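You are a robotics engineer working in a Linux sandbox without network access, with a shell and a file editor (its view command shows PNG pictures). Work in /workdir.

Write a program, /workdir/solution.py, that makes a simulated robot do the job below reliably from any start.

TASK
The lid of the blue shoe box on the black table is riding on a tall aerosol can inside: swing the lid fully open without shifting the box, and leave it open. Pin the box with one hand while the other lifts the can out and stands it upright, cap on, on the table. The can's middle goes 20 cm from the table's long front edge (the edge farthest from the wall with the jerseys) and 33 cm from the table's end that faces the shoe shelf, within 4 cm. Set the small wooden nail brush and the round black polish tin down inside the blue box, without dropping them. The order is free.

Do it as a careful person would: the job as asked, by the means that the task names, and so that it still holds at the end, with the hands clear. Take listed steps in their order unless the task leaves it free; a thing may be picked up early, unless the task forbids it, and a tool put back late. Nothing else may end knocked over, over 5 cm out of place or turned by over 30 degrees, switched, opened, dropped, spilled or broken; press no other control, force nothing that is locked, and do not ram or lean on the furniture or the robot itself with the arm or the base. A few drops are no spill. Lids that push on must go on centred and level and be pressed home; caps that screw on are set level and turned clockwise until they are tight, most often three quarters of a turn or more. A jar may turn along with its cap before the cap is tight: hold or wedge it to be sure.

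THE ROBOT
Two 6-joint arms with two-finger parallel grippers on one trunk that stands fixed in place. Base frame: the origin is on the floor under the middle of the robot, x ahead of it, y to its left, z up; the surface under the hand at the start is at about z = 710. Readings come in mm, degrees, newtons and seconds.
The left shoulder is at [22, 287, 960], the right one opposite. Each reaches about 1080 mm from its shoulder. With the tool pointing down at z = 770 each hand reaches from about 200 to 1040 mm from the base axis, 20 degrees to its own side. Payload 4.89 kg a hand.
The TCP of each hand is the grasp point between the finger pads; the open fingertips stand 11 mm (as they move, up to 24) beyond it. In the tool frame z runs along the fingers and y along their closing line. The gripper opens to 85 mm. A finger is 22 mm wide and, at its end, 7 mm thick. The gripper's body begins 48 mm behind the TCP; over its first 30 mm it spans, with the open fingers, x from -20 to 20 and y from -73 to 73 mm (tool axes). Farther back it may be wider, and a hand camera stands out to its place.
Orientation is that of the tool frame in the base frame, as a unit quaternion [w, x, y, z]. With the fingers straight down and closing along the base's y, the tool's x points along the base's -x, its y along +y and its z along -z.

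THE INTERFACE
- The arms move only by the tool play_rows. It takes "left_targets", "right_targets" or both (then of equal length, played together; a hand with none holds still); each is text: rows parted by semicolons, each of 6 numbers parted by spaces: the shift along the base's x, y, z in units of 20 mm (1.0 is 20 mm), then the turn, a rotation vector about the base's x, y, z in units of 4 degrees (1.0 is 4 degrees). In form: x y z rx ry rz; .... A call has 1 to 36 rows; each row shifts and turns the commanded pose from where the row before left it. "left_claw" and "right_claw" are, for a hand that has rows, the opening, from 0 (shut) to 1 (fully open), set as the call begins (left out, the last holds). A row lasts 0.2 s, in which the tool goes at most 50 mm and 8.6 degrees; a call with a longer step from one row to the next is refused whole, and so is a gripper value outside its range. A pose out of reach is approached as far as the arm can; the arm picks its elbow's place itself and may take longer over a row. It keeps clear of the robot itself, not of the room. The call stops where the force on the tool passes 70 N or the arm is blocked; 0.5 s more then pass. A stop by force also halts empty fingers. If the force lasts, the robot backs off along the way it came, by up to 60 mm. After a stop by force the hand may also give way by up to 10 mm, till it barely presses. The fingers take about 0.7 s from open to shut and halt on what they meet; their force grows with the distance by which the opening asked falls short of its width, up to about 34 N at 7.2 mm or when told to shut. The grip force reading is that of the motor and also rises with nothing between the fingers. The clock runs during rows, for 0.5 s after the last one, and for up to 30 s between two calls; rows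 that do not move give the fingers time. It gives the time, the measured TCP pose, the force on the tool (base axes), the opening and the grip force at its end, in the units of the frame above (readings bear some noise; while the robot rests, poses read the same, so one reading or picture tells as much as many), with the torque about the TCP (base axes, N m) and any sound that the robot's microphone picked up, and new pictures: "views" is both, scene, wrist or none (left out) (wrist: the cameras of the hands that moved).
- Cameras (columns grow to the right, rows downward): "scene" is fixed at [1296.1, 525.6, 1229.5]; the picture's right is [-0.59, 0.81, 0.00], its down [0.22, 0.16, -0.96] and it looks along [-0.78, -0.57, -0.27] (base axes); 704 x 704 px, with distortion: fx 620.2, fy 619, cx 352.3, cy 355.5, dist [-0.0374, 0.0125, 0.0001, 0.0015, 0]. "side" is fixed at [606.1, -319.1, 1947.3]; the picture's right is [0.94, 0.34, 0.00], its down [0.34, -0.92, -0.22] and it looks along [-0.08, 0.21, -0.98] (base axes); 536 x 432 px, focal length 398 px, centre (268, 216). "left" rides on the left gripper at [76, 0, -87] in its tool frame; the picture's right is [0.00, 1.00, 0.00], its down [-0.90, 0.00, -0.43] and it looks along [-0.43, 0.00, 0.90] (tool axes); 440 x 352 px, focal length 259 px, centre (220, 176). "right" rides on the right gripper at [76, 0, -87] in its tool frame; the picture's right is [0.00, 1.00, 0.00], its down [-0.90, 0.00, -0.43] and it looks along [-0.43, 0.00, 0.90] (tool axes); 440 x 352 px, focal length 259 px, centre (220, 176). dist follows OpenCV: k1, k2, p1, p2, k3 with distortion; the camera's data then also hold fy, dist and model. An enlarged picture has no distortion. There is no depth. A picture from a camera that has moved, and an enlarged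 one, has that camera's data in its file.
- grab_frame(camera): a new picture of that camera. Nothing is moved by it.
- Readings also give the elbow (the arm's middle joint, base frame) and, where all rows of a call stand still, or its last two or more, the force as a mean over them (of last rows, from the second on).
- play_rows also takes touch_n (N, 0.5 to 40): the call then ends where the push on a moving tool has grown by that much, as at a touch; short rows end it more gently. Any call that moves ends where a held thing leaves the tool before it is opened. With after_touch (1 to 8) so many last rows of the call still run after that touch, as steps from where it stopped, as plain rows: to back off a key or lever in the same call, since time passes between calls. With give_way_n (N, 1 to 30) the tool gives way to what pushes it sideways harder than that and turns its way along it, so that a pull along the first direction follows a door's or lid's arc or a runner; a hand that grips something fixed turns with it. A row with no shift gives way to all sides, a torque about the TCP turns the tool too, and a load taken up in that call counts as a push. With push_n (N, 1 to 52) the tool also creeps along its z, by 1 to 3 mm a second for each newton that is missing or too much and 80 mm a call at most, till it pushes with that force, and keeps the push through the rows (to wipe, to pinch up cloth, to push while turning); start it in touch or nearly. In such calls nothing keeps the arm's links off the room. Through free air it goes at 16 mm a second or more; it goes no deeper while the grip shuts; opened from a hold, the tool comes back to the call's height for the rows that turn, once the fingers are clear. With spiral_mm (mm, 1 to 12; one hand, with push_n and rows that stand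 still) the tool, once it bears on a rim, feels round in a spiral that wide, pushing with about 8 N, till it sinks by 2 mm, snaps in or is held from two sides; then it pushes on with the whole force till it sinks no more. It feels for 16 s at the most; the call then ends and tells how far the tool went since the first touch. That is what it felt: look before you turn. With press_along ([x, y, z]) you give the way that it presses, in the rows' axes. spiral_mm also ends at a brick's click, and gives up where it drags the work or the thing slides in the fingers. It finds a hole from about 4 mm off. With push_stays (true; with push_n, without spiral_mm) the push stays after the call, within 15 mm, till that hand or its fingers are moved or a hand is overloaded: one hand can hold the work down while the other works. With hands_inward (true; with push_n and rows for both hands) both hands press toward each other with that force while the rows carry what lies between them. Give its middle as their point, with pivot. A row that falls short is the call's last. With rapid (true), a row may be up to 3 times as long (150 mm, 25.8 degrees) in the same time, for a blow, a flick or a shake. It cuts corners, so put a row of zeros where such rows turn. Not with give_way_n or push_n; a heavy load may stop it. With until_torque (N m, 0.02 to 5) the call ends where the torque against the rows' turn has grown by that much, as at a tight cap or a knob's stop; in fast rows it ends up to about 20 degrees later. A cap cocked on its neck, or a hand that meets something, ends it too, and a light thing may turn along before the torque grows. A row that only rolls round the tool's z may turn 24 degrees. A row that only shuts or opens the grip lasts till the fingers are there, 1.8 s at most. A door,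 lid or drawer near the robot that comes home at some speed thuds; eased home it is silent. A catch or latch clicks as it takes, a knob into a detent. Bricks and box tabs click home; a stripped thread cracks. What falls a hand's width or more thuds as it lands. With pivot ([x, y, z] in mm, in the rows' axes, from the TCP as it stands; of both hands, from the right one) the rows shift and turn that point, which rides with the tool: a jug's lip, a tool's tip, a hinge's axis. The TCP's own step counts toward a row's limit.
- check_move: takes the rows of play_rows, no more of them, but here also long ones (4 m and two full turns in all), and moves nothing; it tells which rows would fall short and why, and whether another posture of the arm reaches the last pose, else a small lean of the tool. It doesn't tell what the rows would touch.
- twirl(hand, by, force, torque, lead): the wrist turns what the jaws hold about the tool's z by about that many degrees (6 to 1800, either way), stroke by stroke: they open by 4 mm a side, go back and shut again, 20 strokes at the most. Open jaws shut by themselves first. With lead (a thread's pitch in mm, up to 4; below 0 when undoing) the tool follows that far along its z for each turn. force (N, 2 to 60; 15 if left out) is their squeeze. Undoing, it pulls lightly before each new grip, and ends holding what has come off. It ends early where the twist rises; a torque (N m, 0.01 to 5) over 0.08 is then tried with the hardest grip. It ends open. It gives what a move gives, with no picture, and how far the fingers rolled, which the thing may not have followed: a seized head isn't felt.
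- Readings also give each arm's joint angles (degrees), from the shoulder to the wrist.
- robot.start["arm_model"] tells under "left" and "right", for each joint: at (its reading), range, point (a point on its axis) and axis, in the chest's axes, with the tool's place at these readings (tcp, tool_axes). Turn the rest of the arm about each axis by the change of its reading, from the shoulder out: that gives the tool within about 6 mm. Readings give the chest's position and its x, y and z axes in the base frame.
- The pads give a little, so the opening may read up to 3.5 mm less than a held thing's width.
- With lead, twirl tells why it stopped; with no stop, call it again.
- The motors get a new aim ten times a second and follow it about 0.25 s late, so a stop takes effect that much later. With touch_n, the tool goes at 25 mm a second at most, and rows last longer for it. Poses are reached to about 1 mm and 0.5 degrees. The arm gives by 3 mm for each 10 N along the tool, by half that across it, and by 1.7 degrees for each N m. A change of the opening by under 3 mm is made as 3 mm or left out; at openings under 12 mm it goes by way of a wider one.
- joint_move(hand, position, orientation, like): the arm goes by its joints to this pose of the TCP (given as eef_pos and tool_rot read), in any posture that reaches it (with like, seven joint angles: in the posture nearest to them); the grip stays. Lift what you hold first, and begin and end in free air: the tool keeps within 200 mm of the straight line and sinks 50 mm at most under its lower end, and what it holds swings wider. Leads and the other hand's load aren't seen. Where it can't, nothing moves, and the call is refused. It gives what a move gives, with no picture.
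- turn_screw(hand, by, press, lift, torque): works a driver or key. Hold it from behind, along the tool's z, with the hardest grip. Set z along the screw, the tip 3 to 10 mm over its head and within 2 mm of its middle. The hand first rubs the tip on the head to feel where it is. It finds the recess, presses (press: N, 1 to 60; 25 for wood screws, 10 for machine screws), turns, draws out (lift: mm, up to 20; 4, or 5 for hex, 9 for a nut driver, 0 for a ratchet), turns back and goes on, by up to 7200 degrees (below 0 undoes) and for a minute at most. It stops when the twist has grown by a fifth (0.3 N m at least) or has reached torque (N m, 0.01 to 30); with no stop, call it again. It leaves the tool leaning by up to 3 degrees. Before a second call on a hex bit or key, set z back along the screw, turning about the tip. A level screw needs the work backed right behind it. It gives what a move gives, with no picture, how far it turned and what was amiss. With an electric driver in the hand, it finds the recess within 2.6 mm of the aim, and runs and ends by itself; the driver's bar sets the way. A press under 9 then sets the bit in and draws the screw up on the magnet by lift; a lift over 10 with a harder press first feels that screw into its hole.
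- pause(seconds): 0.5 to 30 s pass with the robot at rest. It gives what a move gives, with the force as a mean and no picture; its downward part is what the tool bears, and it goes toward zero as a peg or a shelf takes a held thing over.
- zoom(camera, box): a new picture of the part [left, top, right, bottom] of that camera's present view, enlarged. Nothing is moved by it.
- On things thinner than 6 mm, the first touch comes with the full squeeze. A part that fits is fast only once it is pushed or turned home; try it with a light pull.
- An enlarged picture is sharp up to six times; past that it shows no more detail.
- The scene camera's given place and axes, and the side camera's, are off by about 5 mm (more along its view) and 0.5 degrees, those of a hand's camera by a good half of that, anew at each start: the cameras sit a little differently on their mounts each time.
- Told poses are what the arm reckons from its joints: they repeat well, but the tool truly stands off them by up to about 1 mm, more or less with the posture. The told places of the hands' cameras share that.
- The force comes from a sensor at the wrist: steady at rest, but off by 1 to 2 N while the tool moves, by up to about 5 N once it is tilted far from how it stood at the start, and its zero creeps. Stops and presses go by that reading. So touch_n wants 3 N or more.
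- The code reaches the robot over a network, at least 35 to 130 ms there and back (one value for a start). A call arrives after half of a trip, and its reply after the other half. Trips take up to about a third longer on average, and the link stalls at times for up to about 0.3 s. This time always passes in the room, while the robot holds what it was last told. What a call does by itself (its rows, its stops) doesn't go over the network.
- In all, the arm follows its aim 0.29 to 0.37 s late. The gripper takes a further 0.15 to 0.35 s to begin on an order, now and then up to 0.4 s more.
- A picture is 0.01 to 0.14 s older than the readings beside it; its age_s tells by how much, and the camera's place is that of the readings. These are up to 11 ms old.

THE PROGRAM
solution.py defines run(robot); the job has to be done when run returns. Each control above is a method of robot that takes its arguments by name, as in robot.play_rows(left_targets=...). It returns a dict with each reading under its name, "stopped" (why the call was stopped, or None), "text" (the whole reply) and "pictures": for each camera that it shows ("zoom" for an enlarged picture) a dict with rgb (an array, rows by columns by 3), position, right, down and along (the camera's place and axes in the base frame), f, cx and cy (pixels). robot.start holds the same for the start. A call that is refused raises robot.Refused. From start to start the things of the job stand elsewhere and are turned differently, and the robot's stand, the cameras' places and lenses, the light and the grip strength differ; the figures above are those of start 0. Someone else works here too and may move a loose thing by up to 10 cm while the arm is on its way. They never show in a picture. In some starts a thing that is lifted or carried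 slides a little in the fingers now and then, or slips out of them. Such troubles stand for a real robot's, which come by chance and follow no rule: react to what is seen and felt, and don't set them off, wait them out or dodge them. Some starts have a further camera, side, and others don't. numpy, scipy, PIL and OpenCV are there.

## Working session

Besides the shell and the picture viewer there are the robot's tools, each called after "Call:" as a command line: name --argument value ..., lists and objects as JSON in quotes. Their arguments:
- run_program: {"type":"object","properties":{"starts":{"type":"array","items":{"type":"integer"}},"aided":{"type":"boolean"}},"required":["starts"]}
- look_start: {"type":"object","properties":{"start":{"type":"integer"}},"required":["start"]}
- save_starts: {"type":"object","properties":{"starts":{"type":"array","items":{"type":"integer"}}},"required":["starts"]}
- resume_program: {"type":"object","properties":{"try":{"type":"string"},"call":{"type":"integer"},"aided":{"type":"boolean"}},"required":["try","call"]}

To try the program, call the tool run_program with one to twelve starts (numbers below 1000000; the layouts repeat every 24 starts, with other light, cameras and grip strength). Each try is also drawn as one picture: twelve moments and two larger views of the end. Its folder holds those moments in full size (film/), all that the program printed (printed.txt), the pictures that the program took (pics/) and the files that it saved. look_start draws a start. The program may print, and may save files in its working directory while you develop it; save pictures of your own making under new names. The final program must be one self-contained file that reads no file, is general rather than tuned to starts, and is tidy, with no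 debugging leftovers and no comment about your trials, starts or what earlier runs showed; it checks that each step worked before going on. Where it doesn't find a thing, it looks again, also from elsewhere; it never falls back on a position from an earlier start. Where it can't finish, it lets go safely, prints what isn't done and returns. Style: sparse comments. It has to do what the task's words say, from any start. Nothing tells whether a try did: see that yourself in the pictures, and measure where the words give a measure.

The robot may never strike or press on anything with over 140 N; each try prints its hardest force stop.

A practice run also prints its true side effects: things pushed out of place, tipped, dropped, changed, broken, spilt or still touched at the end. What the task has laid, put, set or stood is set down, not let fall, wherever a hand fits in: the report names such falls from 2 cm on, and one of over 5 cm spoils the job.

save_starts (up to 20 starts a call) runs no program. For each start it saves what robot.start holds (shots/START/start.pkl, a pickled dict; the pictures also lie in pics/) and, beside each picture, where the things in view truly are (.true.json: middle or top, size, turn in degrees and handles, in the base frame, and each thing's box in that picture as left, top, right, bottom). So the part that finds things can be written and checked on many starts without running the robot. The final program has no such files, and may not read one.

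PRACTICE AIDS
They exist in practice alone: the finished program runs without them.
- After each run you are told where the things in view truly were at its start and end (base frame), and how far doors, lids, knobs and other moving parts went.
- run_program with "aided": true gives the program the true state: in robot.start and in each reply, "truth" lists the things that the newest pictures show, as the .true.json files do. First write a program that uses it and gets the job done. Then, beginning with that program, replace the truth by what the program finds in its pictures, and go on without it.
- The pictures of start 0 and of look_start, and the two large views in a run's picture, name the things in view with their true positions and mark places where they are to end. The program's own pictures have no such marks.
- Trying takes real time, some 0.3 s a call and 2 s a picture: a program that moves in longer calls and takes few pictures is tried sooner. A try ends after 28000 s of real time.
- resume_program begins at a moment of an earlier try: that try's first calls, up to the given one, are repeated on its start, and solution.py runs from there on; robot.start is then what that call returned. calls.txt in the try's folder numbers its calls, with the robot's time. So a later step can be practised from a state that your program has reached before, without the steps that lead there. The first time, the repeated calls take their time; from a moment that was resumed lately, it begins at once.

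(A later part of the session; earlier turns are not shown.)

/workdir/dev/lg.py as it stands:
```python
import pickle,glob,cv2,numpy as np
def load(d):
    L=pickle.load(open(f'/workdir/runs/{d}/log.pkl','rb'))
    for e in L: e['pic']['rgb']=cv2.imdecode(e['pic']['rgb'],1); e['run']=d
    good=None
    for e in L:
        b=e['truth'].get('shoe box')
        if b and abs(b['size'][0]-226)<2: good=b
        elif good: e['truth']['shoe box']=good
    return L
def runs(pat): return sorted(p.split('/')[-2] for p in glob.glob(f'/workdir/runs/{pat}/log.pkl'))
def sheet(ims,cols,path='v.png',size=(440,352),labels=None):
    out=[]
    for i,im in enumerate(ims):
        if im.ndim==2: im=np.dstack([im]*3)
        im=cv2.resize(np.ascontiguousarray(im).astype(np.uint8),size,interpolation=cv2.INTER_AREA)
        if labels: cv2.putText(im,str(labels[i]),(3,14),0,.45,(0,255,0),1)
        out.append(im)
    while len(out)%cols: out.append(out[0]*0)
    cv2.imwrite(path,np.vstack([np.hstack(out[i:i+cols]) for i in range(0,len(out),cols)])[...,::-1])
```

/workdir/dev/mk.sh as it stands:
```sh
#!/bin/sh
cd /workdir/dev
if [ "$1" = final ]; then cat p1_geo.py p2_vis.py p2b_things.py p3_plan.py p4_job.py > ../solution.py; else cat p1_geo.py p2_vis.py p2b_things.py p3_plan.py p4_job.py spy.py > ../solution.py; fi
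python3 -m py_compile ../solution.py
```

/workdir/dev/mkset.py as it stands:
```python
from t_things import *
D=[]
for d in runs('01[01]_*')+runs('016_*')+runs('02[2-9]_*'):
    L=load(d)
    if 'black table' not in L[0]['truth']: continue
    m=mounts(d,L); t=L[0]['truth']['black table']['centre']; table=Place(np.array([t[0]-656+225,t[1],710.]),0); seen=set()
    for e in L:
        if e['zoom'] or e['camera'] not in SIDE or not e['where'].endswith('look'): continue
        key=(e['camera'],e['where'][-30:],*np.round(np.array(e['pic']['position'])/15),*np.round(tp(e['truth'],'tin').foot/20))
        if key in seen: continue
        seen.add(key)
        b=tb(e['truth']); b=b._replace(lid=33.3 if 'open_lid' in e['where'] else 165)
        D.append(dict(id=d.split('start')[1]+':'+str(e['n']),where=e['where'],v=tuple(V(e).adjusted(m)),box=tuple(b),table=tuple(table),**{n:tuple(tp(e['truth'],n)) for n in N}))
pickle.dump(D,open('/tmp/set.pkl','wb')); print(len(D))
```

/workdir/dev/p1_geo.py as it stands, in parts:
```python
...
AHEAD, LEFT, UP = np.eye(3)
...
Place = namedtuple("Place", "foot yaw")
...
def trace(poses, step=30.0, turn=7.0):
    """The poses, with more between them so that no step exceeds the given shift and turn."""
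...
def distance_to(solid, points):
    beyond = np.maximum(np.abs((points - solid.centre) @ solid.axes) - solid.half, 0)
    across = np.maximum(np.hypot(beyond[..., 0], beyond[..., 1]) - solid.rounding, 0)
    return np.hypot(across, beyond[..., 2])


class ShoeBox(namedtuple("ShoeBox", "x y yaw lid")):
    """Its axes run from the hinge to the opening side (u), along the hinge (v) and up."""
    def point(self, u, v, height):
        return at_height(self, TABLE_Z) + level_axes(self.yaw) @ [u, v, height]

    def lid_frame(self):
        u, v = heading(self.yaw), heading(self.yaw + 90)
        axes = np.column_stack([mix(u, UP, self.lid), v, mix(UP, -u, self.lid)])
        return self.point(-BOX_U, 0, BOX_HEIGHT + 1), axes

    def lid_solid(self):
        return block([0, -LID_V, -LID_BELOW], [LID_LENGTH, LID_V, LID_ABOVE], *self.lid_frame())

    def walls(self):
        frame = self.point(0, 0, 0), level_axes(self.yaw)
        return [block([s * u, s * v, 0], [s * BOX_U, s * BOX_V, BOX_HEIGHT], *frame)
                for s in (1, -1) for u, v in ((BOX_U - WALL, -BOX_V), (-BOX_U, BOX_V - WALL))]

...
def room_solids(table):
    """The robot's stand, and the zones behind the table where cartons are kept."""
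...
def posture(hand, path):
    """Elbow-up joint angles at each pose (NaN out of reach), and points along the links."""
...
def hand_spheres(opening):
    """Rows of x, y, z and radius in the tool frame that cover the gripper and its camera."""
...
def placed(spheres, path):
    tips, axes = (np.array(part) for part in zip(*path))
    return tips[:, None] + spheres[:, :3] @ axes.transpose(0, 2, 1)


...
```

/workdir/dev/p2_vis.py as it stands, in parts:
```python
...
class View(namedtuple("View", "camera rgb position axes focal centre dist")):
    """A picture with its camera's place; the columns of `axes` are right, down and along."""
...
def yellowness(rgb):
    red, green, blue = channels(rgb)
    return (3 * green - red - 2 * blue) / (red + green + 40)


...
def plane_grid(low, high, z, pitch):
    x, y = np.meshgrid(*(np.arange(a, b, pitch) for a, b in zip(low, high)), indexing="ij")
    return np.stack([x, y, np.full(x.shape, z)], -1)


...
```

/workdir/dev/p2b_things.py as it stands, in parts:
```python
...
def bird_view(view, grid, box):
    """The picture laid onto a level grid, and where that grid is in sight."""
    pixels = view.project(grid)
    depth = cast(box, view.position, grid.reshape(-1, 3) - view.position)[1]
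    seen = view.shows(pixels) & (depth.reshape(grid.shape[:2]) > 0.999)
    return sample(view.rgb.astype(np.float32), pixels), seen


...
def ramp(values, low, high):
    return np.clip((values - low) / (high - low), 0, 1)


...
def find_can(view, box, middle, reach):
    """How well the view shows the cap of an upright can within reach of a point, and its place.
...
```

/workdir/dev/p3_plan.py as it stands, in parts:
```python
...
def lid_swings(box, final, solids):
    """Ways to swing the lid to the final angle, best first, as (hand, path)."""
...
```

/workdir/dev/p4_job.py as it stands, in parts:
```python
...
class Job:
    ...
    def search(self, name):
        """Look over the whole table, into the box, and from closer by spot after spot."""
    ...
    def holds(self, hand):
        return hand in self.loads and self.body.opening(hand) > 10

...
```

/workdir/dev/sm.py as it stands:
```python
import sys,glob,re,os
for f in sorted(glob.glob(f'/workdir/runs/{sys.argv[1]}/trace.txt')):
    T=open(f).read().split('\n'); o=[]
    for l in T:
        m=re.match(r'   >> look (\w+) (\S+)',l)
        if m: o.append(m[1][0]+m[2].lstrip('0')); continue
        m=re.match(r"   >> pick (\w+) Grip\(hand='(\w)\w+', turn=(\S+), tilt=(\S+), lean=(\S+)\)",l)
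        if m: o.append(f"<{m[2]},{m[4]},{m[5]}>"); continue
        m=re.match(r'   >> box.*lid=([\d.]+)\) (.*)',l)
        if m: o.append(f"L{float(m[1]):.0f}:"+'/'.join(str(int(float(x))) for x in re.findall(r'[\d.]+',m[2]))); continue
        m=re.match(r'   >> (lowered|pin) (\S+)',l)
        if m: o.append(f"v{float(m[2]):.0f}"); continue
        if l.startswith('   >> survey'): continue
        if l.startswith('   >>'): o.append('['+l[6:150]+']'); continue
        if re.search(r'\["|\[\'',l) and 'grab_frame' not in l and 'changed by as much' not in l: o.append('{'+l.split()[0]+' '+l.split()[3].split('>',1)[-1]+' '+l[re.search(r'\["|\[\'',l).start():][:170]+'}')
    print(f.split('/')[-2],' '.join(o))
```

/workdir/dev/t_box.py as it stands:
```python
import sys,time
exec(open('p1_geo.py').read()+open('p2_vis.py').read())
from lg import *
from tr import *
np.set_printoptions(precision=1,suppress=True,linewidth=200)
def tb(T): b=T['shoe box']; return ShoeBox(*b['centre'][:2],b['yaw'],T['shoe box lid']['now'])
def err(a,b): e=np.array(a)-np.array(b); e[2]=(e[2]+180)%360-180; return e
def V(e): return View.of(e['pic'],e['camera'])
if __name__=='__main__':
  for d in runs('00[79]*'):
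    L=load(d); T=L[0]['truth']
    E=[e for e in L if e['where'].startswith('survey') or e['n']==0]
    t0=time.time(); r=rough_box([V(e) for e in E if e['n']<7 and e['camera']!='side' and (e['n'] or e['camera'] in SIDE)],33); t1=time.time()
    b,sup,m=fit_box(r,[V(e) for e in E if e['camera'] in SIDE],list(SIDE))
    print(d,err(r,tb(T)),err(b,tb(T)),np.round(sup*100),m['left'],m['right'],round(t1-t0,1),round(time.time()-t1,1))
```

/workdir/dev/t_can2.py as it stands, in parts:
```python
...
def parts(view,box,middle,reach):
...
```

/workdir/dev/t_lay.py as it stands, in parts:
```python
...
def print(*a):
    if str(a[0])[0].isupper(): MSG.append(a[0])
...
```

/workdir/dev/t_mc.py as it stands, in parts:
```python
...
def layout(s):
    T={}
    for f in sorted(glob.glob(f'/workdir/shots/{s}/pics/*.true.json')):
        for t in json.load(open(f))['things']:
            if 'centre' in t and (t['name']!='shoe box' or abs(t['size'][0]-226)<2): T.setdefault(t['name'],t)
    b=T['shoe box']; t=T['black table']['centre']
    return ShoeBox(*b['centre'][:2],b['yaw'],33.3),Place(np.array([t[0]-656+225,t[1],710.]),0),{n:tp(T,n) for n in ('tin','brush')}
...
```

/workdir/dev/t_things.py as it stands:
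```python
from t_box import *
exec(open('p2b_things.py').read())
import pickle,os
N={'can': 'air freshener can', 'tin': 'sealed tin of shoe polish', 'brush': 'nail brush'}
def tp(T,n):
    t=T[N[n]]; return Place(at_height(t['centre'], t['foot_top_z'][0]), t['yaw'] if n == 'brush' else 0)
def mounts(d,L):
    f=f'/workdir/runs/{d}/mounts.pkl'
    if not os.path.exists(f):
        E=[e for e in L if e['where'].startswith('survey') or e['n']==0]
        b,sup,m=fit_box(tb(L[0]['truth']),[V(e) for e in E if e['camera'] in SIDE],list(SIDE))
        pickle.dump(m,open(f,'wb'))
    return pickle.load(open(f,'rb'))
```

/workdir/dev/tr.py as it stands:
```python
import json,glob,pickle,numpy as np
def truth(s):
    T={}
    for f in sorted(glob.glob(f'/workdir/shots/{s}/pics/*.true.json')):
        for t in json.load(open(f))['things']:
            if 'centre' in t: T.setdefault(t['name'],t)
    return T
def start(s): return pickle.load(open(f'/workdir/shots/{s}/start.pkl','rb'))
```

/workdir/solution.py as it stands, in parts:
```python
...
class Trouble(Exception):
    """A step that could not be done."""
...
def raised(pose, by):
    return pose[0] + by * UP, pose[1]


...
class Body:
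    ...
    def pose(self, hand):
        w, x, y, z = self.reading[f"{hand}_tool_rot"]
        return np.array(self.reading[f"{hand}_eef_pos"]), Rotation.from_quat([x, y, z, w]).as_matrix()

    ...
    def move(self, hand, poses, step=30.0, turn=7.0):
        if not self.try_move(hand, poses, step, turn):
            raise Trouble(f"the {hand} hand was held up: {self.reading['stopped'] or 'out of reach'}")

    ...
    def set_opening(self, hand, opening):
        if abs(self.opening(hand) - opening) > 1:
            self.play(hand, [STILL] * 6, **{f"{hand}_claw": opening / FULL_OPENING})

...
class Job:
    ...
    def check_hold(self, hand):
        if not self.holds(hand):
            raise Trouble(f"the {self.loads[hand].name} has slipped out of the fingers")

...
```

Call:
run_program --starts '[7217,7232,7291]' --aided true

```text
start 7217: the program ran to its end; ended at 351 s after 132 calls; force stops 0; side effects: none; picture: runs/023_start7217/film.png
truly, at the start (base frame, mm): shoe box lid middle [620.0, 35.0, 896.0], turned to 33.3 degrees (shut 0.0, open 165.0); shoe box middle [622.0, 39.0, 769.0], turned 62.0 degrees; air freshener can middle [653.0, 96.0, 810.0], turned 152.0 degrees; black table middle [1015.0, -50.0, 355.0], turned -90.0 degrees; nail brush middle [796.0, -281.0, 727.0], turned 81.0 degrees; blue shoe box top [622.0, 39.0, 713.0], turned 62.0 degrees; sealed tin of shoe polish middle [707.0, -294.0, 721.0], turned 62.0 degrees; lid middle [653.0, 96.0, 903.0], turned 152.0 degrees
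truly, at the end (base frame, mm): shoe box lid middle [511.0, -169.0, 867.0], turned to 165.0 degrees (shut 0.0, open 165.0); shoe box middle [622.0, 39.0, 769.0], turned 62.0 degrees; air freshener can middle [557.0, 275.0, 807.0], turned 152.0 degrees; black table middle [1015.0, -50.0, 355.0], turned -90.0 degrees; nail brush middle [563.0, 69.0, 730.0], turned 121.0 degrees; blue shoe box top [622.0, 39.0, 713.0], turned 62.0 degrees; sealed tin of shoe polish middle [685.0, 5.0, 724.0], turned 62.0 degrees; lid middle [557.0, 275.0, 900.0], turned 152.0 degrees
truly, parts that move: shoe box lid turns from 0 (shut) to 165 (open) degrees: 33.3 at the start, 33.3 to 165 on the way, 165 at the end; left long carton flap turns from 0 (shut) to 160 (open) degrees: 0 at the start, 0 to 0 on the way, 0 at the end; right long carton flap turns from 0 (shut) to 160 (open) degrees: 0 at the start, 0 to 0 on the way, 0 at the end; front short carton flap turns from 0 (shut) to 160 (open) degrees: -0 at the start, -0 to -0 on the way, -0 at the end; chair seat turns from 0 (shut) to 105 (open) degrees: -0 at the start, -0 to -0 on the way, -0 at the end; shoe box lid turns from 0 (shut) to 165 (open) degrees: 165 at the start, 165 to 165 on the way, 165 at the end; shoe box lid turns from 0 (shut) to 165 (open) degrees: -0 at the start, -0 to -0 on the way, -0 at the end

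start 7232: the program ran to its end; ended at 374 s after 144 calls; force stops 0; side effects: none; picture: runs/023_start7232/film.png
truly, at the start (base frame, mm): shoe box lid middle [740.0, 38.0, 896.0], turned to 33.3 degrees (shut 0.0, open 165.0); shoe box middle [736.0, 37.0, 769.0], turned -162.0 degrees; air freshener can middle [674.0, 16.0, 810.0], turned -72.0 degrees; black table middle [1065.0, 0.0, 355.0], turned -90.0 degrees; nail brush middle [811.0, -235.0, 727.0], turned -149.0 degrees; blue shoe box top [736.0, 37.0, 713.0], turned -162.0 degrees; sealed tin of shoe polish middle [768.0, -377.0, 721.0], turned 87.0 degrees; lid middle [674.0, 16.0, 903.0], turned -72.0 degrees
truly, at the end (base frame, mm): shoe box lid middle [959.0, 110.0, 867.0], turned to 165.0 degrees (shut 0.0, open 165.0); shoe box middle [736.0, 37.0, 769.0], turned -162.0 degrees; air freshener can middle [605.0, 324.0, 807.0], turned -72.0 degrees; black table middle [1065.0, 0.0, 355.0], turned -90.0 degrees; nail brush middle [715.0, 109.0, 730.0], turned -105.0 degrees; blue shoe box top [736.0, 37.0, 713.0], turned -162.0 degrees; sealed tin of shoe polish middle [758.0, -29.0, 724.0], turned 57.0 degrees; lid middle [605.0, 324.0, 900.0], turned -72.0 degrees
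truly, parts that move: shoe box lid turns from 0 (shut) to 165 (open) degrees: 33.3 at the start, 33.3 to 165 on the way, 165 at the end; front short carton flap turns from 0 (shut) to 160 (open) degrees: -0 at the start, -0 to -0 on the way, -0 at the end; right long carton flap turns from 0 (shut) to 160 (open) degrees: 0 at the start, 0 to 0 on the way, 0 at the end; left long carton flap turns from 0 (shut) to 160 (open) degrees: 0 at the start, 0 to 0 on the way, 0 at the end; shoe box lid turns from 0 (shut) to 165 (open) degrees: 121.7 at the start, 121.7 to 165 on the way, 165 at the end; shoe box lid turns from 0 (shut) to 165 (open) degrees: -0 at the start, -0 to -0 on the way, -0 at the end

start 7291: the program ran to its end; ended at 356 s after 131 calls; force stops 0; side effects: none; picture: runs/023_start7291/film.png
truly, at the start (base frame, mm): shoe box lid middle [668.0, 81.0, 896.0], turned to 33.3 degrees (shut 0.0, open 165.0); shoe box middle [670.0, 84.0, 769.0], turned 57.0 degrees; air freshener can middle [706.0, 138.0, 810.0], turned 147.0 degrees; black table middle [1065.0, 50.0, 355.0], turned -90.0 degrees; nail brush middle [815.0, -379.0, 727.0], turned 92.0 degrees; blue shoe box top [670.0, 84.0, 713.0], turned 57.0 degrees; sealed tin of shoe polish middle [688.0, -212.0, 721.0], turned 67.0 degrees; lid middle [706.0, 138.0, 903.0], turned 147.0 degrees
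truly, at the end (base frame, mm): shoe box lid middle [541.0, -113.0, 867.0], turned to 165.0 degrees (shut 0.0, open 165.0); shoe box middle [670.0, 84.0, 769.0], turned 57.0 degrees; air freshener can middle [607.0, 375.0, 807.0], turned 146.0 degrees; black table middle [1065.0, 50.0, 355.0], turned -90.0 degrees; nail brush middle [613.0, 122.0, 730.0], turned -60.0 degrees; blue shoe box top [670.0, 84.0, 713.0], turned 57.0 degrees; sealed tin of shoe polish middle [730.0, 45.0, 724.0], turned 66.0 degrees; lid middle [607.0, 375.0, 900.0], turned 146.0 degrees
truly, parts that move: shoe box lid turns from 0 (shut) to 165 (open) degrees: 33.3 at the start, 33.3 to 165 on the way, 165 at the end; front short carton flap turns from 0 (shut) to 160 (open) degrees: -0 at the start, -0 to -0 on the way, -0 at the end; right long carton flap turns from 0 (shut) to 160 (open) degrees: 0 at the start, 0 to 0 on the way, 0 at the end; left long carton flap turns from 0 (shut) to 160 (open) degrees: 0 at the start, 0 to 0 on the way, 0 at the end; shoe box lid turns from 0 (shut) to 165 (open) degrees: 165 at the start, 165 to 165 on the way, 165 at the end; shoe box lid turns from 0 (shut) to 165 (open) degrees: -0 at the start, -0 to -0 on the way, -0 at the end
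```

```bash
cd /workdir; python3 dev/sm.py '023_*' | sed 's/<r,0,0> //g; s/\[swing [a-z]* 161.0\] //' | cut -c10-460
```

```text
7217 t.78 b.53 t.64 t.78 t.46 v1 t.62 b.69 b.25 b.73 <r,0,24> b.66 b.69 b.66 v0 b.71 L33:76/78/77/38 L165:73/70/72/70 c.95 v-2 c.66 v0 c.87 t.84 t.64 t.68 t.48 v0 t.84 b.42 b.65 b.59 b.62 v0 b.55 L165:76/71/76/70 c1.02
7232 t.41 b.38 t.8 t.77 t.61 v1 t.83 b.67 b.7 b.64 b.64 v-0 b.68 L33:86/89/86/89 L167:87/77/87/78 c.82 v-1 c.71 v-0 c.66 t.84 t.84 t.77 t.59 v0 t.87 b.52 b.67 b.71 b.72 v0 b.53 L167:87/79/87/80 c.28 c.18 c.26 c.05 c.31 c.21 c.31 c.8 c.74
7291 t.85 b.48 t.86 t.74 t.53 v0 t.84 b.69 b.42 b.71 b.7 b.65 v0 b.67 L33:82/62/84/61 L165:84/77/85/78 c.96 v-2 c.46 v-0 c.82 t.84 t.83 t.68 t.52 v0 t.82 b.59 b.69 b.67 b.61 v0 b.52 L165:88/76/88/76 c.77
```

```bash
cd /workdir/dev; grep "look can" ../runs/023_start7232/trace.txt ../runs/023_start7291/trace.txt | cut -c18-140; cat > /tmp/a.py <<'E'
import sys; sys.path.insert(0,'/workdir/dev')
from lg import *
L=load('023_start7232'); sel=[e for e in L if e['where'].endswith('inspect>look')]+L[-2:]
L=load('023_start7291'); sel+=[e for e in L if 'move_can' in e['where']][1:2]
L=load('023_start7217'); sel+=[e for e in L if 'pack' in e['where']][-5:-3]
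sheet([e['pic']['rgb'] for e in sel],3,'/workdir/dev/v.png',labels=[e['run'][-4:]+':'+str(e['n']) for e in sel])
E
python3 /tmp/a.py; grep -n "bleach\|235" p2b_things.py
```

```text
7232/trace.txt:   >> look can 0.82 Place(foot=array([675.1,  16.7, 713. ]), yaw=0)
7232/trace.txt:   >> look can 0.71 Place(foot=array([675.5,  20.7, 713. ]), yaw=0)
7232/trace.txt:   >> look can 0.66 Place(foot=array([606.2, 328.4, 710. ]), yaw=0)
7232/trace.txt:   >> look can 0.28 Place(foot=array([605. , 323.6, 710. ]), yaw=0)
7232/trace.txt:   >> look can 0.18 Place(foot=array([ 838.3, -139.3,  710. ]), yaw=0)
7232/trace.txt:   >> look can 0.26 Place(foot=array([ 834.7, -146.5,  710. ]), yaw=0)
7232/trace.txt:   >> look can 0.05 Place(foot=array([616.6,   1.6, 710. ]), yaw=0)
7232/trace.txt:   >> look can 0.31 Place(foot=array([ 817. , -369.2,  710. ]), yaw=0)
7232/trace.txt:   >> look can 0.21 Place(foot=array([ 971., -280.,  710.]), yaw=0)
7232/trace.txt:   >> look can 0.31 Place(foot=array([605.8, 324.4, 710. ]), yaw=0)
7232/trace.txt:   >> look can 0.8 Place(foot=array([605.8, 324.4, 710. ]), yaw=0)
7232/trace.txt:   >> look can 0.74 Place(foot=array([606.2, 323.6, 710. ]), yaw=0)
7291/trace.txt:   >> look can 0.96 Place(foot=array([706.3, 138.8, 713. ]), yaw=0)
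7291/trace.txt:   >> look can 0.46 Place(foot=array([706.7, 139.2, 713. ]), yaw=0)
7291/trace.txt:   >> look can 0.82 Place(foot=array([607.4, 376.4, 710. ]), yaw=0)
7291/trace.txt:   >> look can 0.77 Place(foot=array([608.6, 375.2, 710. ]), yaw=0)
112:    The cap, yellow or bleached by the light, ends at the far half of its top rim and at the
125:        colour = np.maximum(colour, ramp(yellowness(rgb) + 0.3 * ramp(green, 235, 252), 0.18, 0.3))
```

View /workdir/dev/v.png

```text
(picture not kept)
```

```bash
cd /workdir/dev; python3 mkset.py; cat > /tmp/a.py <<'E'
import sys,os; sys.path.insert(0,'/workdir/dev'); os.chdir('/workdir/dev')
t=open('t_can2.py').read(); exec(t[:t.index('VAR={')])
for e in D:
    if e['id'] in ('7232:128','7232:93','7291:79','7291:57','7291:110','4804:116'):
        v=View(*e['v']); b=ShoeBox(*e['box']); p=e['can'][0]
        P,grid=parts(v,b,p,20); s=P['topmax']*P['lowmax']; i=np.argmax(s)
        g=plane_grid(p[:2]-15,p[:2]+15,p[2]+214,3)
        print(e['id'],{k:round(float(P[k].flat[i]),2) for k in ('topy','topm','topw','loww','lowm','c','cb')},np.median(bird_view(v,g,b)[0],(0,1)),v.rgb.reshape(-1,3).max(0))
E
python3 /tmp/a.py
```

```text
845
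4804:116 {'topy': 0.3, 'topm': 0.9, 'topw': 0.6, 'loww': 0.5, 'lowm': 0.72, 'c': 0.23, 'cb': 1.0} [254.5 254.6 205.2] [255 255 255]
7232:93 {'topy': 0.45, 'topm': 0.91, 'topw': 0.72, 'loww': 0.66, 'lowm': 0.85, 'c': 0.37, 'cb': 0.99} [250.1 245.8 182.4] [255 255 255]
7291:57 {'topy': 0.68, 'topm': 0.72, 'topw': 0.47, 'loww': 0.87, 'lowm': 0.78, 'c': 1.0, 'cb': 1.0} [254.9 255.  168.1] [255 255 255]
7291:110 {'topy': 0.38, 'topm': 0.94, 'topw': 0.74, 'loww': 0.0, 'lowm': 0.6, 'c': 0.38, 'cb': 1.0} [255.  255.  199.1] [255 255 255]
7232:128 {'topy': 0.46, 'topm': 0.91, 'topw': 0.74, 'loww': 0.67, 'lowm': 0.83, 'c': 0.37, 'cb': 0.37} [231.8 227.6 169.1] [255 251 255]
7291:79 {'topy': 0.57, 'topm': 0.47, 'topw': 0.25, 'loww': 0.83, 'lowm': 0.71, 'c': 1.0, 'cb': 1.0} [255.  255.  186.5] [255 255 255]
7291:110 {'topy': 0.0, 'topm': 0.0, 'topw': 0.0, 'loww': 0.0, 'lowm': 0.0, 'c': 0.01, 'cb': 0.01} [144.4 119.   82. ] [255 255 255]
```

```bash
cd /workdir/dev; python3 - <<'E'
t=open('p2b_things.py').read()
t=t.replace("        colour = np.maximum(colour, ramp(yellowness(rgb) + 0.3 * ramp(green, 235, 252), 0.18, 0.3))\n",
"""        bleached = ramp(green, 190, 210) * ramp(green / (red + 1), 0.92, 0.96)
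        colour = np.maximum(colour, np.maximum(ramp(yellowness(rgb), 0.18, 0.3), bleached))
""")
open('p2b_things.py','w').write(t)
E
cat > t_can3.py <<'E'
from t_things import *
D=pickle.load(open('/tmp/set.pkl','rb')); R={}
for e in D:
    w=e['where']
    if not ('move_can' in w or w.endswith('inspect>look') or w=='look'): continue
    v=View(*e['v']); b=ShoeBox(*e['box']); p=e['can'][0]
    g=plane_grid(p[:2]-30,p[:2]+30,p[2]+210,3); vis=bird_view(v,g,b)[1].mean()
    kind='side' if v.position[2]<1100 else 'inbox' if b.holds(p) else 'rest' if v.position[2]>1300 else 'near'
    if vis>.95:
        s,q=find_can(v,b,p,130 if kind=='side' else 220); R.setdefault(kind,[]).append((s,np.linalg.norm((q.foot-p)[:2]),e['id']))
    if not b.holds(p):
        s,q=find_can(v,b,b.point(0,0,0)-60*LEFT,200)
        if np.linalg.norm(q.foot-p)>60 and all(distance_to(x,q.foot)>10 for x in room_solids(Place(*e['table']))): R.setdefault('false',[]).append((-s,0,e['id']))
for k,r in sorted(R.items()):
    r.sort(); print(k,len(r),' '.join(f'{x[0]:.2f}({x[2]})' for x in r[:4]),'med %.2f'%r[len(r)//2][0],'err %.1f/%.1f'%(np.median([x[1] for x in r]),max(x[1] for x in r)),max(r,key=lambda x:x[1])[2])
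E
python3 t_can3.py
```

```text
false 168 -0.40(7291:112) -0.36(7299:115) -0.35(7291:110) -0.35(7236:101) med -0.06 err 0.0/0.0 7291:112
inbox 44 0.58(21:42) 0.75(4821:32) 0.77(21:44) 0.78(4820:50) med 0.89 err 1.6/4.1 21:42
near 14 0.60(7232:129) 0.66(7291:122) 0.72(7232:167) 0.72(7299:108) med 0.74 err 1.6/2.6 7299:108
rest 52 0.57(7291:110) 0.62(4804:116) 0.63(7250:125) 0.66(7291:119) med 0.83 err 0.9/2.6 4800:115
side 86 0.47(7291:79) 0.52(17:56) 0.53(7236:50) 0.61(7236:41) med 0.72 err 1.8/6.6 7232:50
```

```bash
cd /workdir/dev; cat > t_shift.py <<'E'
import glob,re,sys,numpy as np
o=[]
for f in sorted(sum((glob.glob(f'/workdir/runs/{p}/trace.txt') for p in sys.argv[1:]),[])):
    t=open(f).read(); B=[tuple(map(int,m)) for m in re.findall(r"'box': \(\((-?\d+), (-?\d+), \d+\), (-?\d+)",t)]
    if not B: continue
    m=re.search(r'surveyed ShoeBox\(x=(\S+), y=(\S+), yaw=(\S+),',t); e=np.array(m.groups(),float)-B[0]; e[2]=(e[2]+180)%360-180
    d=max(np.hypot(b[0]-B[0][0],b[1]-B[0][1]) for b in B)
    o.append((round(d,1),f.split('/')[-2],e.round(1)))
o.sort(key=lambda x:-x[0]); print(len(o)); [print(*x) for x in o[:6]]; print(np.abs([x[2] for x in o]).max(0))
E
python3 t_shift.py '01[01]_*' '01[56]_*' '02*'; sed -n '/^38 t/,/^44 t/p' ../runs/016_start4800/trace.txt | cut -c1-250; cat t_lid.py | head -30
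```

```text
46
2.2 016_start4800 [ 0.2 -1.7 -0.3]
1.4 010_start0 [-0.7  0.4 -0.2]
1.0 010_start7 [-1.5  0.   0.2]
1.0 011_start16 [-0.2 -1.3 -0.1]
1.0 016_start4814 [-0.8 -0.8 -0.2]
1.0 022_start7244 [-0.6  0.7 -0.4]
[2.6 1.7 0.6]
38 t=92.9 check_move work>see_to>open_lid>plan_swing>can_follow r [398.6, -359.6, 1279.8] F[0.0, -0.3, 0.4] w85.2  
   >> swing right 161.0
39 t=102.1 play_rows work>see_to>open_lid r [443.0, 12.1, 946.0] F[0.2, -1.8, 0.5] w85.2  
40 t=102.1 grab_frame work>see_to>open_lid>look_at_box l [400.2, 359.4, 1280.8] F[0.6, -0.5, -0.3] w85.2 ['left'] 
41 t=102.1 grab_frame work>see_to>open_lid>look_at_box r [443.0, 12.1, 946.0] F[0.2, -1.8, 0.5] w85.2 ['right'] 
   >> box ShoeBox(x=666.19, y=11.36, yaw=108.61, lid=32.79) [93.5 64.4] [89.6 63.4]
42 t=110.4 play_rows work>see_to>open_lid r [582.5, -240.2, 1016.7] F[-0.1, -1.4, -1.5] w85.2  {'can': ((647, 74, 810), -160, 0), 'box': ((669, 13, 769), 110, 0), 'lid': 128.1}
43 t=115.3 play_rows work>see_to>open_lid r [581.5, -363.0, 942.6] F[0.6, -0.9, -1.4] w85.2  {'lid': 165.0}
44 t=119.6 play_rows work>see_to>open_lid>rest>travel r [399.6, -360.4, 1280.4] F[0.2, 0.2, 0.3] w85.2  
exec(open('p1_geo.py').read()+open('p3_plan.py').read())
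from tr import *
S=hand_spheres(85)
for s in range(24):
    T=truth(s); b=T['shoe box']; box=ShoeBox(*b['centre'][:2],b['yaw'],33.3); t=T['black table']['centre']; corner=(t[0]-656,t[1]+650)
    sol=room_solids(corner)+box.walls()+[solid_of('can',Place(at_height(T['air freshener can']['centre'],713),0))]
    res=lid_swings(box,161,sol)
    if not res: print(s,'NONE'); continue
    h,path=res[0]; A=np.linspace(33.3,161,12)
    cl=min(clearance(h,[p],[box._replace(lid=a+(5.5 if a>115 else -5.5)).lid_solid()],S[S[:,3]>7]) for p,a in zip(path[1:],A))
    print(s,len(res),h[0],round(clearance(h,path,sol,S)),round(cl),round(joint_room(posture(h,path)[0]).min()),end=' | ')
```

```bash
cd /workdir/dev; cat > /tmp/a.py <<'E'
import sys,os; sys.path.insert(0,'/workdir/dev'); os.chdir('/workdir/dev'); sys.argv=['x','0']
from t_mc import *
np.set_printoptions(precision=0,suppress=True,linewidth=200)
S=hand_spheres(85)
for s in range(24):
    box,table,P=layout(s)
    sol=room_solids(table)+box.walls()
    res=lid_swings(box,161,sol); h,path=res[0]; A=np.linspace(33.3,161,12)
    play=[];ac=[]
    for p,a in zip(path[1:],A):
        c=placed(S,[p])[0]
        ok=[d for d in np.arange(-10,10.1,.5) if (distance_to(box._replace(lid=a+d).lid_solid(),c)-S[:,3]).min()>0]
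        play.append(max(ok)-min(ok) if ok else -1); ac.append(np.degrees(np.arcsin(p[1][:,2]@box._replace(lid=a).lid_frame()[1][:,2])))
    J=posture(h,trace(path,12,4))[0]; r=(path[1][0]-box.lid_frame()[0])@box.lid_frame()[1]
    print(s,h[0],r[:2],'play',min(play),'across',round(np.abs(ac).max()),'dq',np.abs(np.diff(J,axis=0)).max(0))
E
python3 /tmp/a.py
```

```text
0 r [207. 156.] play 6.5 across 23 dq [3. 2. 2. 4. 5. 4.]
1 l [147. 145.] play 5.5 across 35 dq [1. 2. 2. 4. 3. 4.]
2 r [168. 159.] play 11.5 across 14 dq [1. 2. 2. 3. 2. 5.]
3 r [ 210. -156.] play 7.0 across 24 dq [2. 3. 6. 6. 2. 7.]
4 l [184. 151.] play 8.5 across 24 dq [2. 2. 2. 2. 3. 4.]
5 r [ 209. -161.] play 10.0 across 8 dq [1. 4. 5. 5. 2. 7.]
6 l [ 203. -158.] play 5.5 across 30 dq [1. 3. 5. 6. 1. 7.]
7 r [150. 156.] play 12.5 across 19 dq [1. 2. 2. 7. 2. 8.]
8 l [ 211. -158.] play 3.0 across 37 dq [2. 5. 9. 8. 2. 6.]
9 l [210. 163.] play 9.5 across 12 dq [1. 3. 4. 4. 2. 7.]
10 l [ 211. -158.] play 3.0 across 37 dq [2. 5. 9. 8. 2. 6.]
11 l [187. 163.] play 11.0 across 5 dq [1. 2. 4. 3. 1. 6.]
12 l [ 209. -154.] play 6.5 across 23 dq [2. 3. 5. 8. 2. 5.]
13 l [210. 163.] play 8.5 across 15 dq [1. 4. 6. 6. 2. 8.]
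14 l [ 170. -151.] play 1.0 across 44 dq [1. 3. 6. 8. 2. 8.]
15 r [ 187. -145.] play 6.0 across 31 dq [1. 2. 3. 5. 1. 6.]
16 r [168. 159.] play 11.5 across 14 dq [1. 2. 2. 2. 2. 5.]
17 l [182. 143.] play 5.0 across 33 dq [3. 2. 2. 5. 4. 3.]
18 l [168. 159.] play 11.5 across 11 dq [1. 2. 3. 4. 2. 5.]
19 l [213. 147.] play 6.5 across 24 dq [3. 3. 1. 4. 4. 3.]
20 r [208. 152.] play 5.5 across 30 dq [2. 2. 4. 8. 2. 6.]
21 r [ 184. -151.] play 8.0 across 25 dq [2. 2. 2. 3. 3. 4.]
22 l [210. 163.] play 7.5 across 21 dq [2. 4. 6. 6. 2. 7.]
23 l [211. 158.] play 6.0 across 27 dq [2. 4. 5. 5. 2. 7.]
```

```bash
cd /workdir/dev; cat > t_slip.py <<'E'
import glob,re,sys,numpy as np
o=[]
for f in sorted(sum((glob.glob(f'/workdir/runs/{p}/trace.txt') for p in sys.argv[1:]),[])):
    T={}; held=None
    for l in open(f):
        if l.startswith(' ') or not l[:1].isdigit(): continue
        for n,x,y,z,yaw,tilt in re.findall(r"'(can|tin|brush)': \(\((-?\d+), (-?\d+), (\d+)\), (-?\d+), (\d+)",l): T[n]=(np.array([x,y,z],float),int(tilt))
        if not T: continue
        p=np.array(eval(re.search(r' [lr] (\[.*?\])',l)[1])); w=l.split()[3]
        if 'grasp' in w:
            n=min(T,key=lambda n:np.linalg.norm(T[n][0]-p)); d=T[n][0]-p; held=[n,np.array([np.hypot(*d[:2]),d[2]]),0,0]
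        elif held and 'set_opening' in w: o.append((round(held[2],1),held[3],held[0],f.split('/')[-2])); held=None
        elif held:
            d=T[held[0]][0]-p; held[2]=max(held[2],np.abs([np.hypot(*d[:2]),d[2]]-held[1]).max()); held[3]=max(held[3],T[held[0]][1])
print(len(o)); print(*sorted(o)[::-1][:5],sep='\n'); print(max(o,key=lambda x:x[1]))
E
python3 t_slip.py '009_*' '01[01]_*' '01[3456]_*' '02*'
cat > x_slip.py <<'E'

_grasp = Job.grasp; _done = set()
def grasp(self, name, hand):
    _grasp(self, name, hand)
    if name in _done: return
    _done.add(name); b = self.body; pose = b.pose(hand)
    if name == "can":
        b.move(hand, [raised(pose, 160)]); raise Trouble("of a test")
    b.move(hand, [raised(pose, 120)]); b.set_opening(hand, 85); b.set_opening(hand, 0); self.check_hold(hand)
Job.grasp = grasp
E
./mk.sh; cat x_slip.py >> ../solution.py
```

```text
169
(np.float64(2.7), 0, 'brush', '022_start7228')
(np.float64(1.9), 1, 'brush', '016_start4801')
(np.float64(1.9), 0, 'brush', '016_start4814')
(np.float64(1.7), 0, 'can', '016_start4821')
(np.float64(1.6), 1, 'tin', '015_start18')
(np.float64(1.0), 1, 'tin', '010_start0')
```

Call:
run_program --starts '[7203,7209]' --aided true

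```text
start 7203: the program ran to its end; ended at 388 s after 154 calls; force stops 0; side effects: none; picture: runs/024_start7203/film.png
truly, at the start (base frame, mm): shoe box lid middle [692.0, 8.0, 896.0], turned to 33.3 degrees (shut 0.0, open 165.0); shoe box middle [696.0, 8.0, 769.0], turned 6.0 degrees; air freshener can middle [761.0, 15.0, 810.0], turned 96.0 degrees; black table middle [1065.0, -50.0, 355.0], turned -90.0 degrees; nail brush middle [782.0, -251.0, 727.0], turned 61.0 degrees; sealed tin of shoe polish middle [731.0, -444.0, 721.0], turned 57.0 degrees
truly, at the end (base frame, mm): shoe box lid middle [463.0, -16.0, 867.0], turned to 165.0 degrees (shut 0.0, open 165.0); shoe box middle [696.0, 8.0, 769.0], turned 6.0 degrees; air freshener can middle [609.0, 281.0, 807.0], turned 95.0 degrees; black table middle [1065.0, -50.0, 355.0], turned -90.0 degrees; nail brush middle [688.0, 80.0, 730.0], turned 60.0 degrees; blue shoe box top [696.0, 8.0, 713.0], turned 6.0 degrees; sealed tin of shoe polish middle [702.0, -63.0, 724.0], turned 0.0 degrees; lid middle [609.0, 281.0, 900.0], turned 95.0 degrees
truly, parts that move: shoe box lid turns from 0 (shut) to 165 (open) degrees: 33.3 at the start, 33.3 to 165 on the way, 165 at the end; left long carton flap turns from 0 (shut) to 160 (open) degrees: 0 at the start, 0 to 0 on the way, 0 at the end; right long carton flap turns from 0 (shut) to 160 (open) degrees: 0 at the start, 0 to 0 on the way, 0 at the end; shoe box lid turns from 0 (shut) to 165 (open) degrees: 165 at the start, 165 to 165 on the way, 165 at the end; shoe box lid turns from 0 (shut) to 165 (open) degrees: -0 at the start, -0 to -0 on the way, -0 at the end
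Drawing back, as of a test.
Drawing back, as the tin has slipped out of the fingers.
Drawing back, as the brush has slipped out of the fingers.

start 7209: the program ran to its end; ended at 390 s after 154 calls; force stops 0; side effects: none; picture: runs/024_start7209/film.png
truly, at the start (base frame, mm): shoe box lid middle [657.0, 105.0, 896.0], turned to 33.3 degrees (shut 0.0, open 165.0); shoe box middle [661.0, 105.0, 769.0], turned 3.0 degrees; air freshener can middle [726.0, 108.0, 810.0], turned 93.0 degrees; black table middle [1015.0, 0.0, 355.0], turned -90.0 degrees; nail brush middle [729.0, -256.0, 727.0], turned -158.0 degrees; blue shoe box top [661.0, 105.0, 713.0], turned 3.0 degrees; sealed tin of shoe polish middle [649.0, -352.0, 721.0], turned -103.0 degrees
truly, at the end (base frame, mm): shoe box lid middle [427.0, 93.0, 867.0], turned to 165.0 degrees (shut 0.0, open 165.0); shoe box middle [661.0, 105.0, 769.0], turned 3.0 degrees; air freshener can middle [560.0, 328.0, 807.0], turned 93.0 degrees; black table middle [1015.0, 0.0, 355.0], turned -90.0 degrees; nail brush middle [656.0, 173.0, 730.0], turned -120.0 degrees; blue shoe box top [661.0, 105.0, 713.0], turned 3.0 degrees; sealed tin of shoe polish middle [664.0, 34.0, 724.0], turned -159.0 degrees; lid middle [560.0, 328.0, 900.0], turned 93.0 degrees
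truly, parts that move: shoe box lid turns from 0 (shut) to 165 (open) degrees: 33.3 at the start, 33.3 to 165 on the way, 165 at the end; shoe box lid turns from 0 (shut) to 165 (open) degrees: 33.3 at the start, 33.3 to 165 on the way, 165 at the end; shoe box lid turns from 0 (shut) to 165 (open) degrees: -0 at the start, -0 to -0 on the way, -0 at the end; front short carton flap turns from 0 (shut) to 160 (open) degrees: -0 at the start, -0 to -0 on the way, -0 at the end; left long carton flap turns from 0 (shut) to 160 (open) degrees: 0 at the start, 0 to 0 on the way, 0 at the end; right long carton flap turns from 0 (shut) to 160 (open) degrees: 0 at the start, 0 to 0 on the way, 0 at the end
Drawing back, as of a test.
Drawing back, as the tin has slipped out of the fingers.
Drawing back, as the brush has slipped out of the fingers.
```

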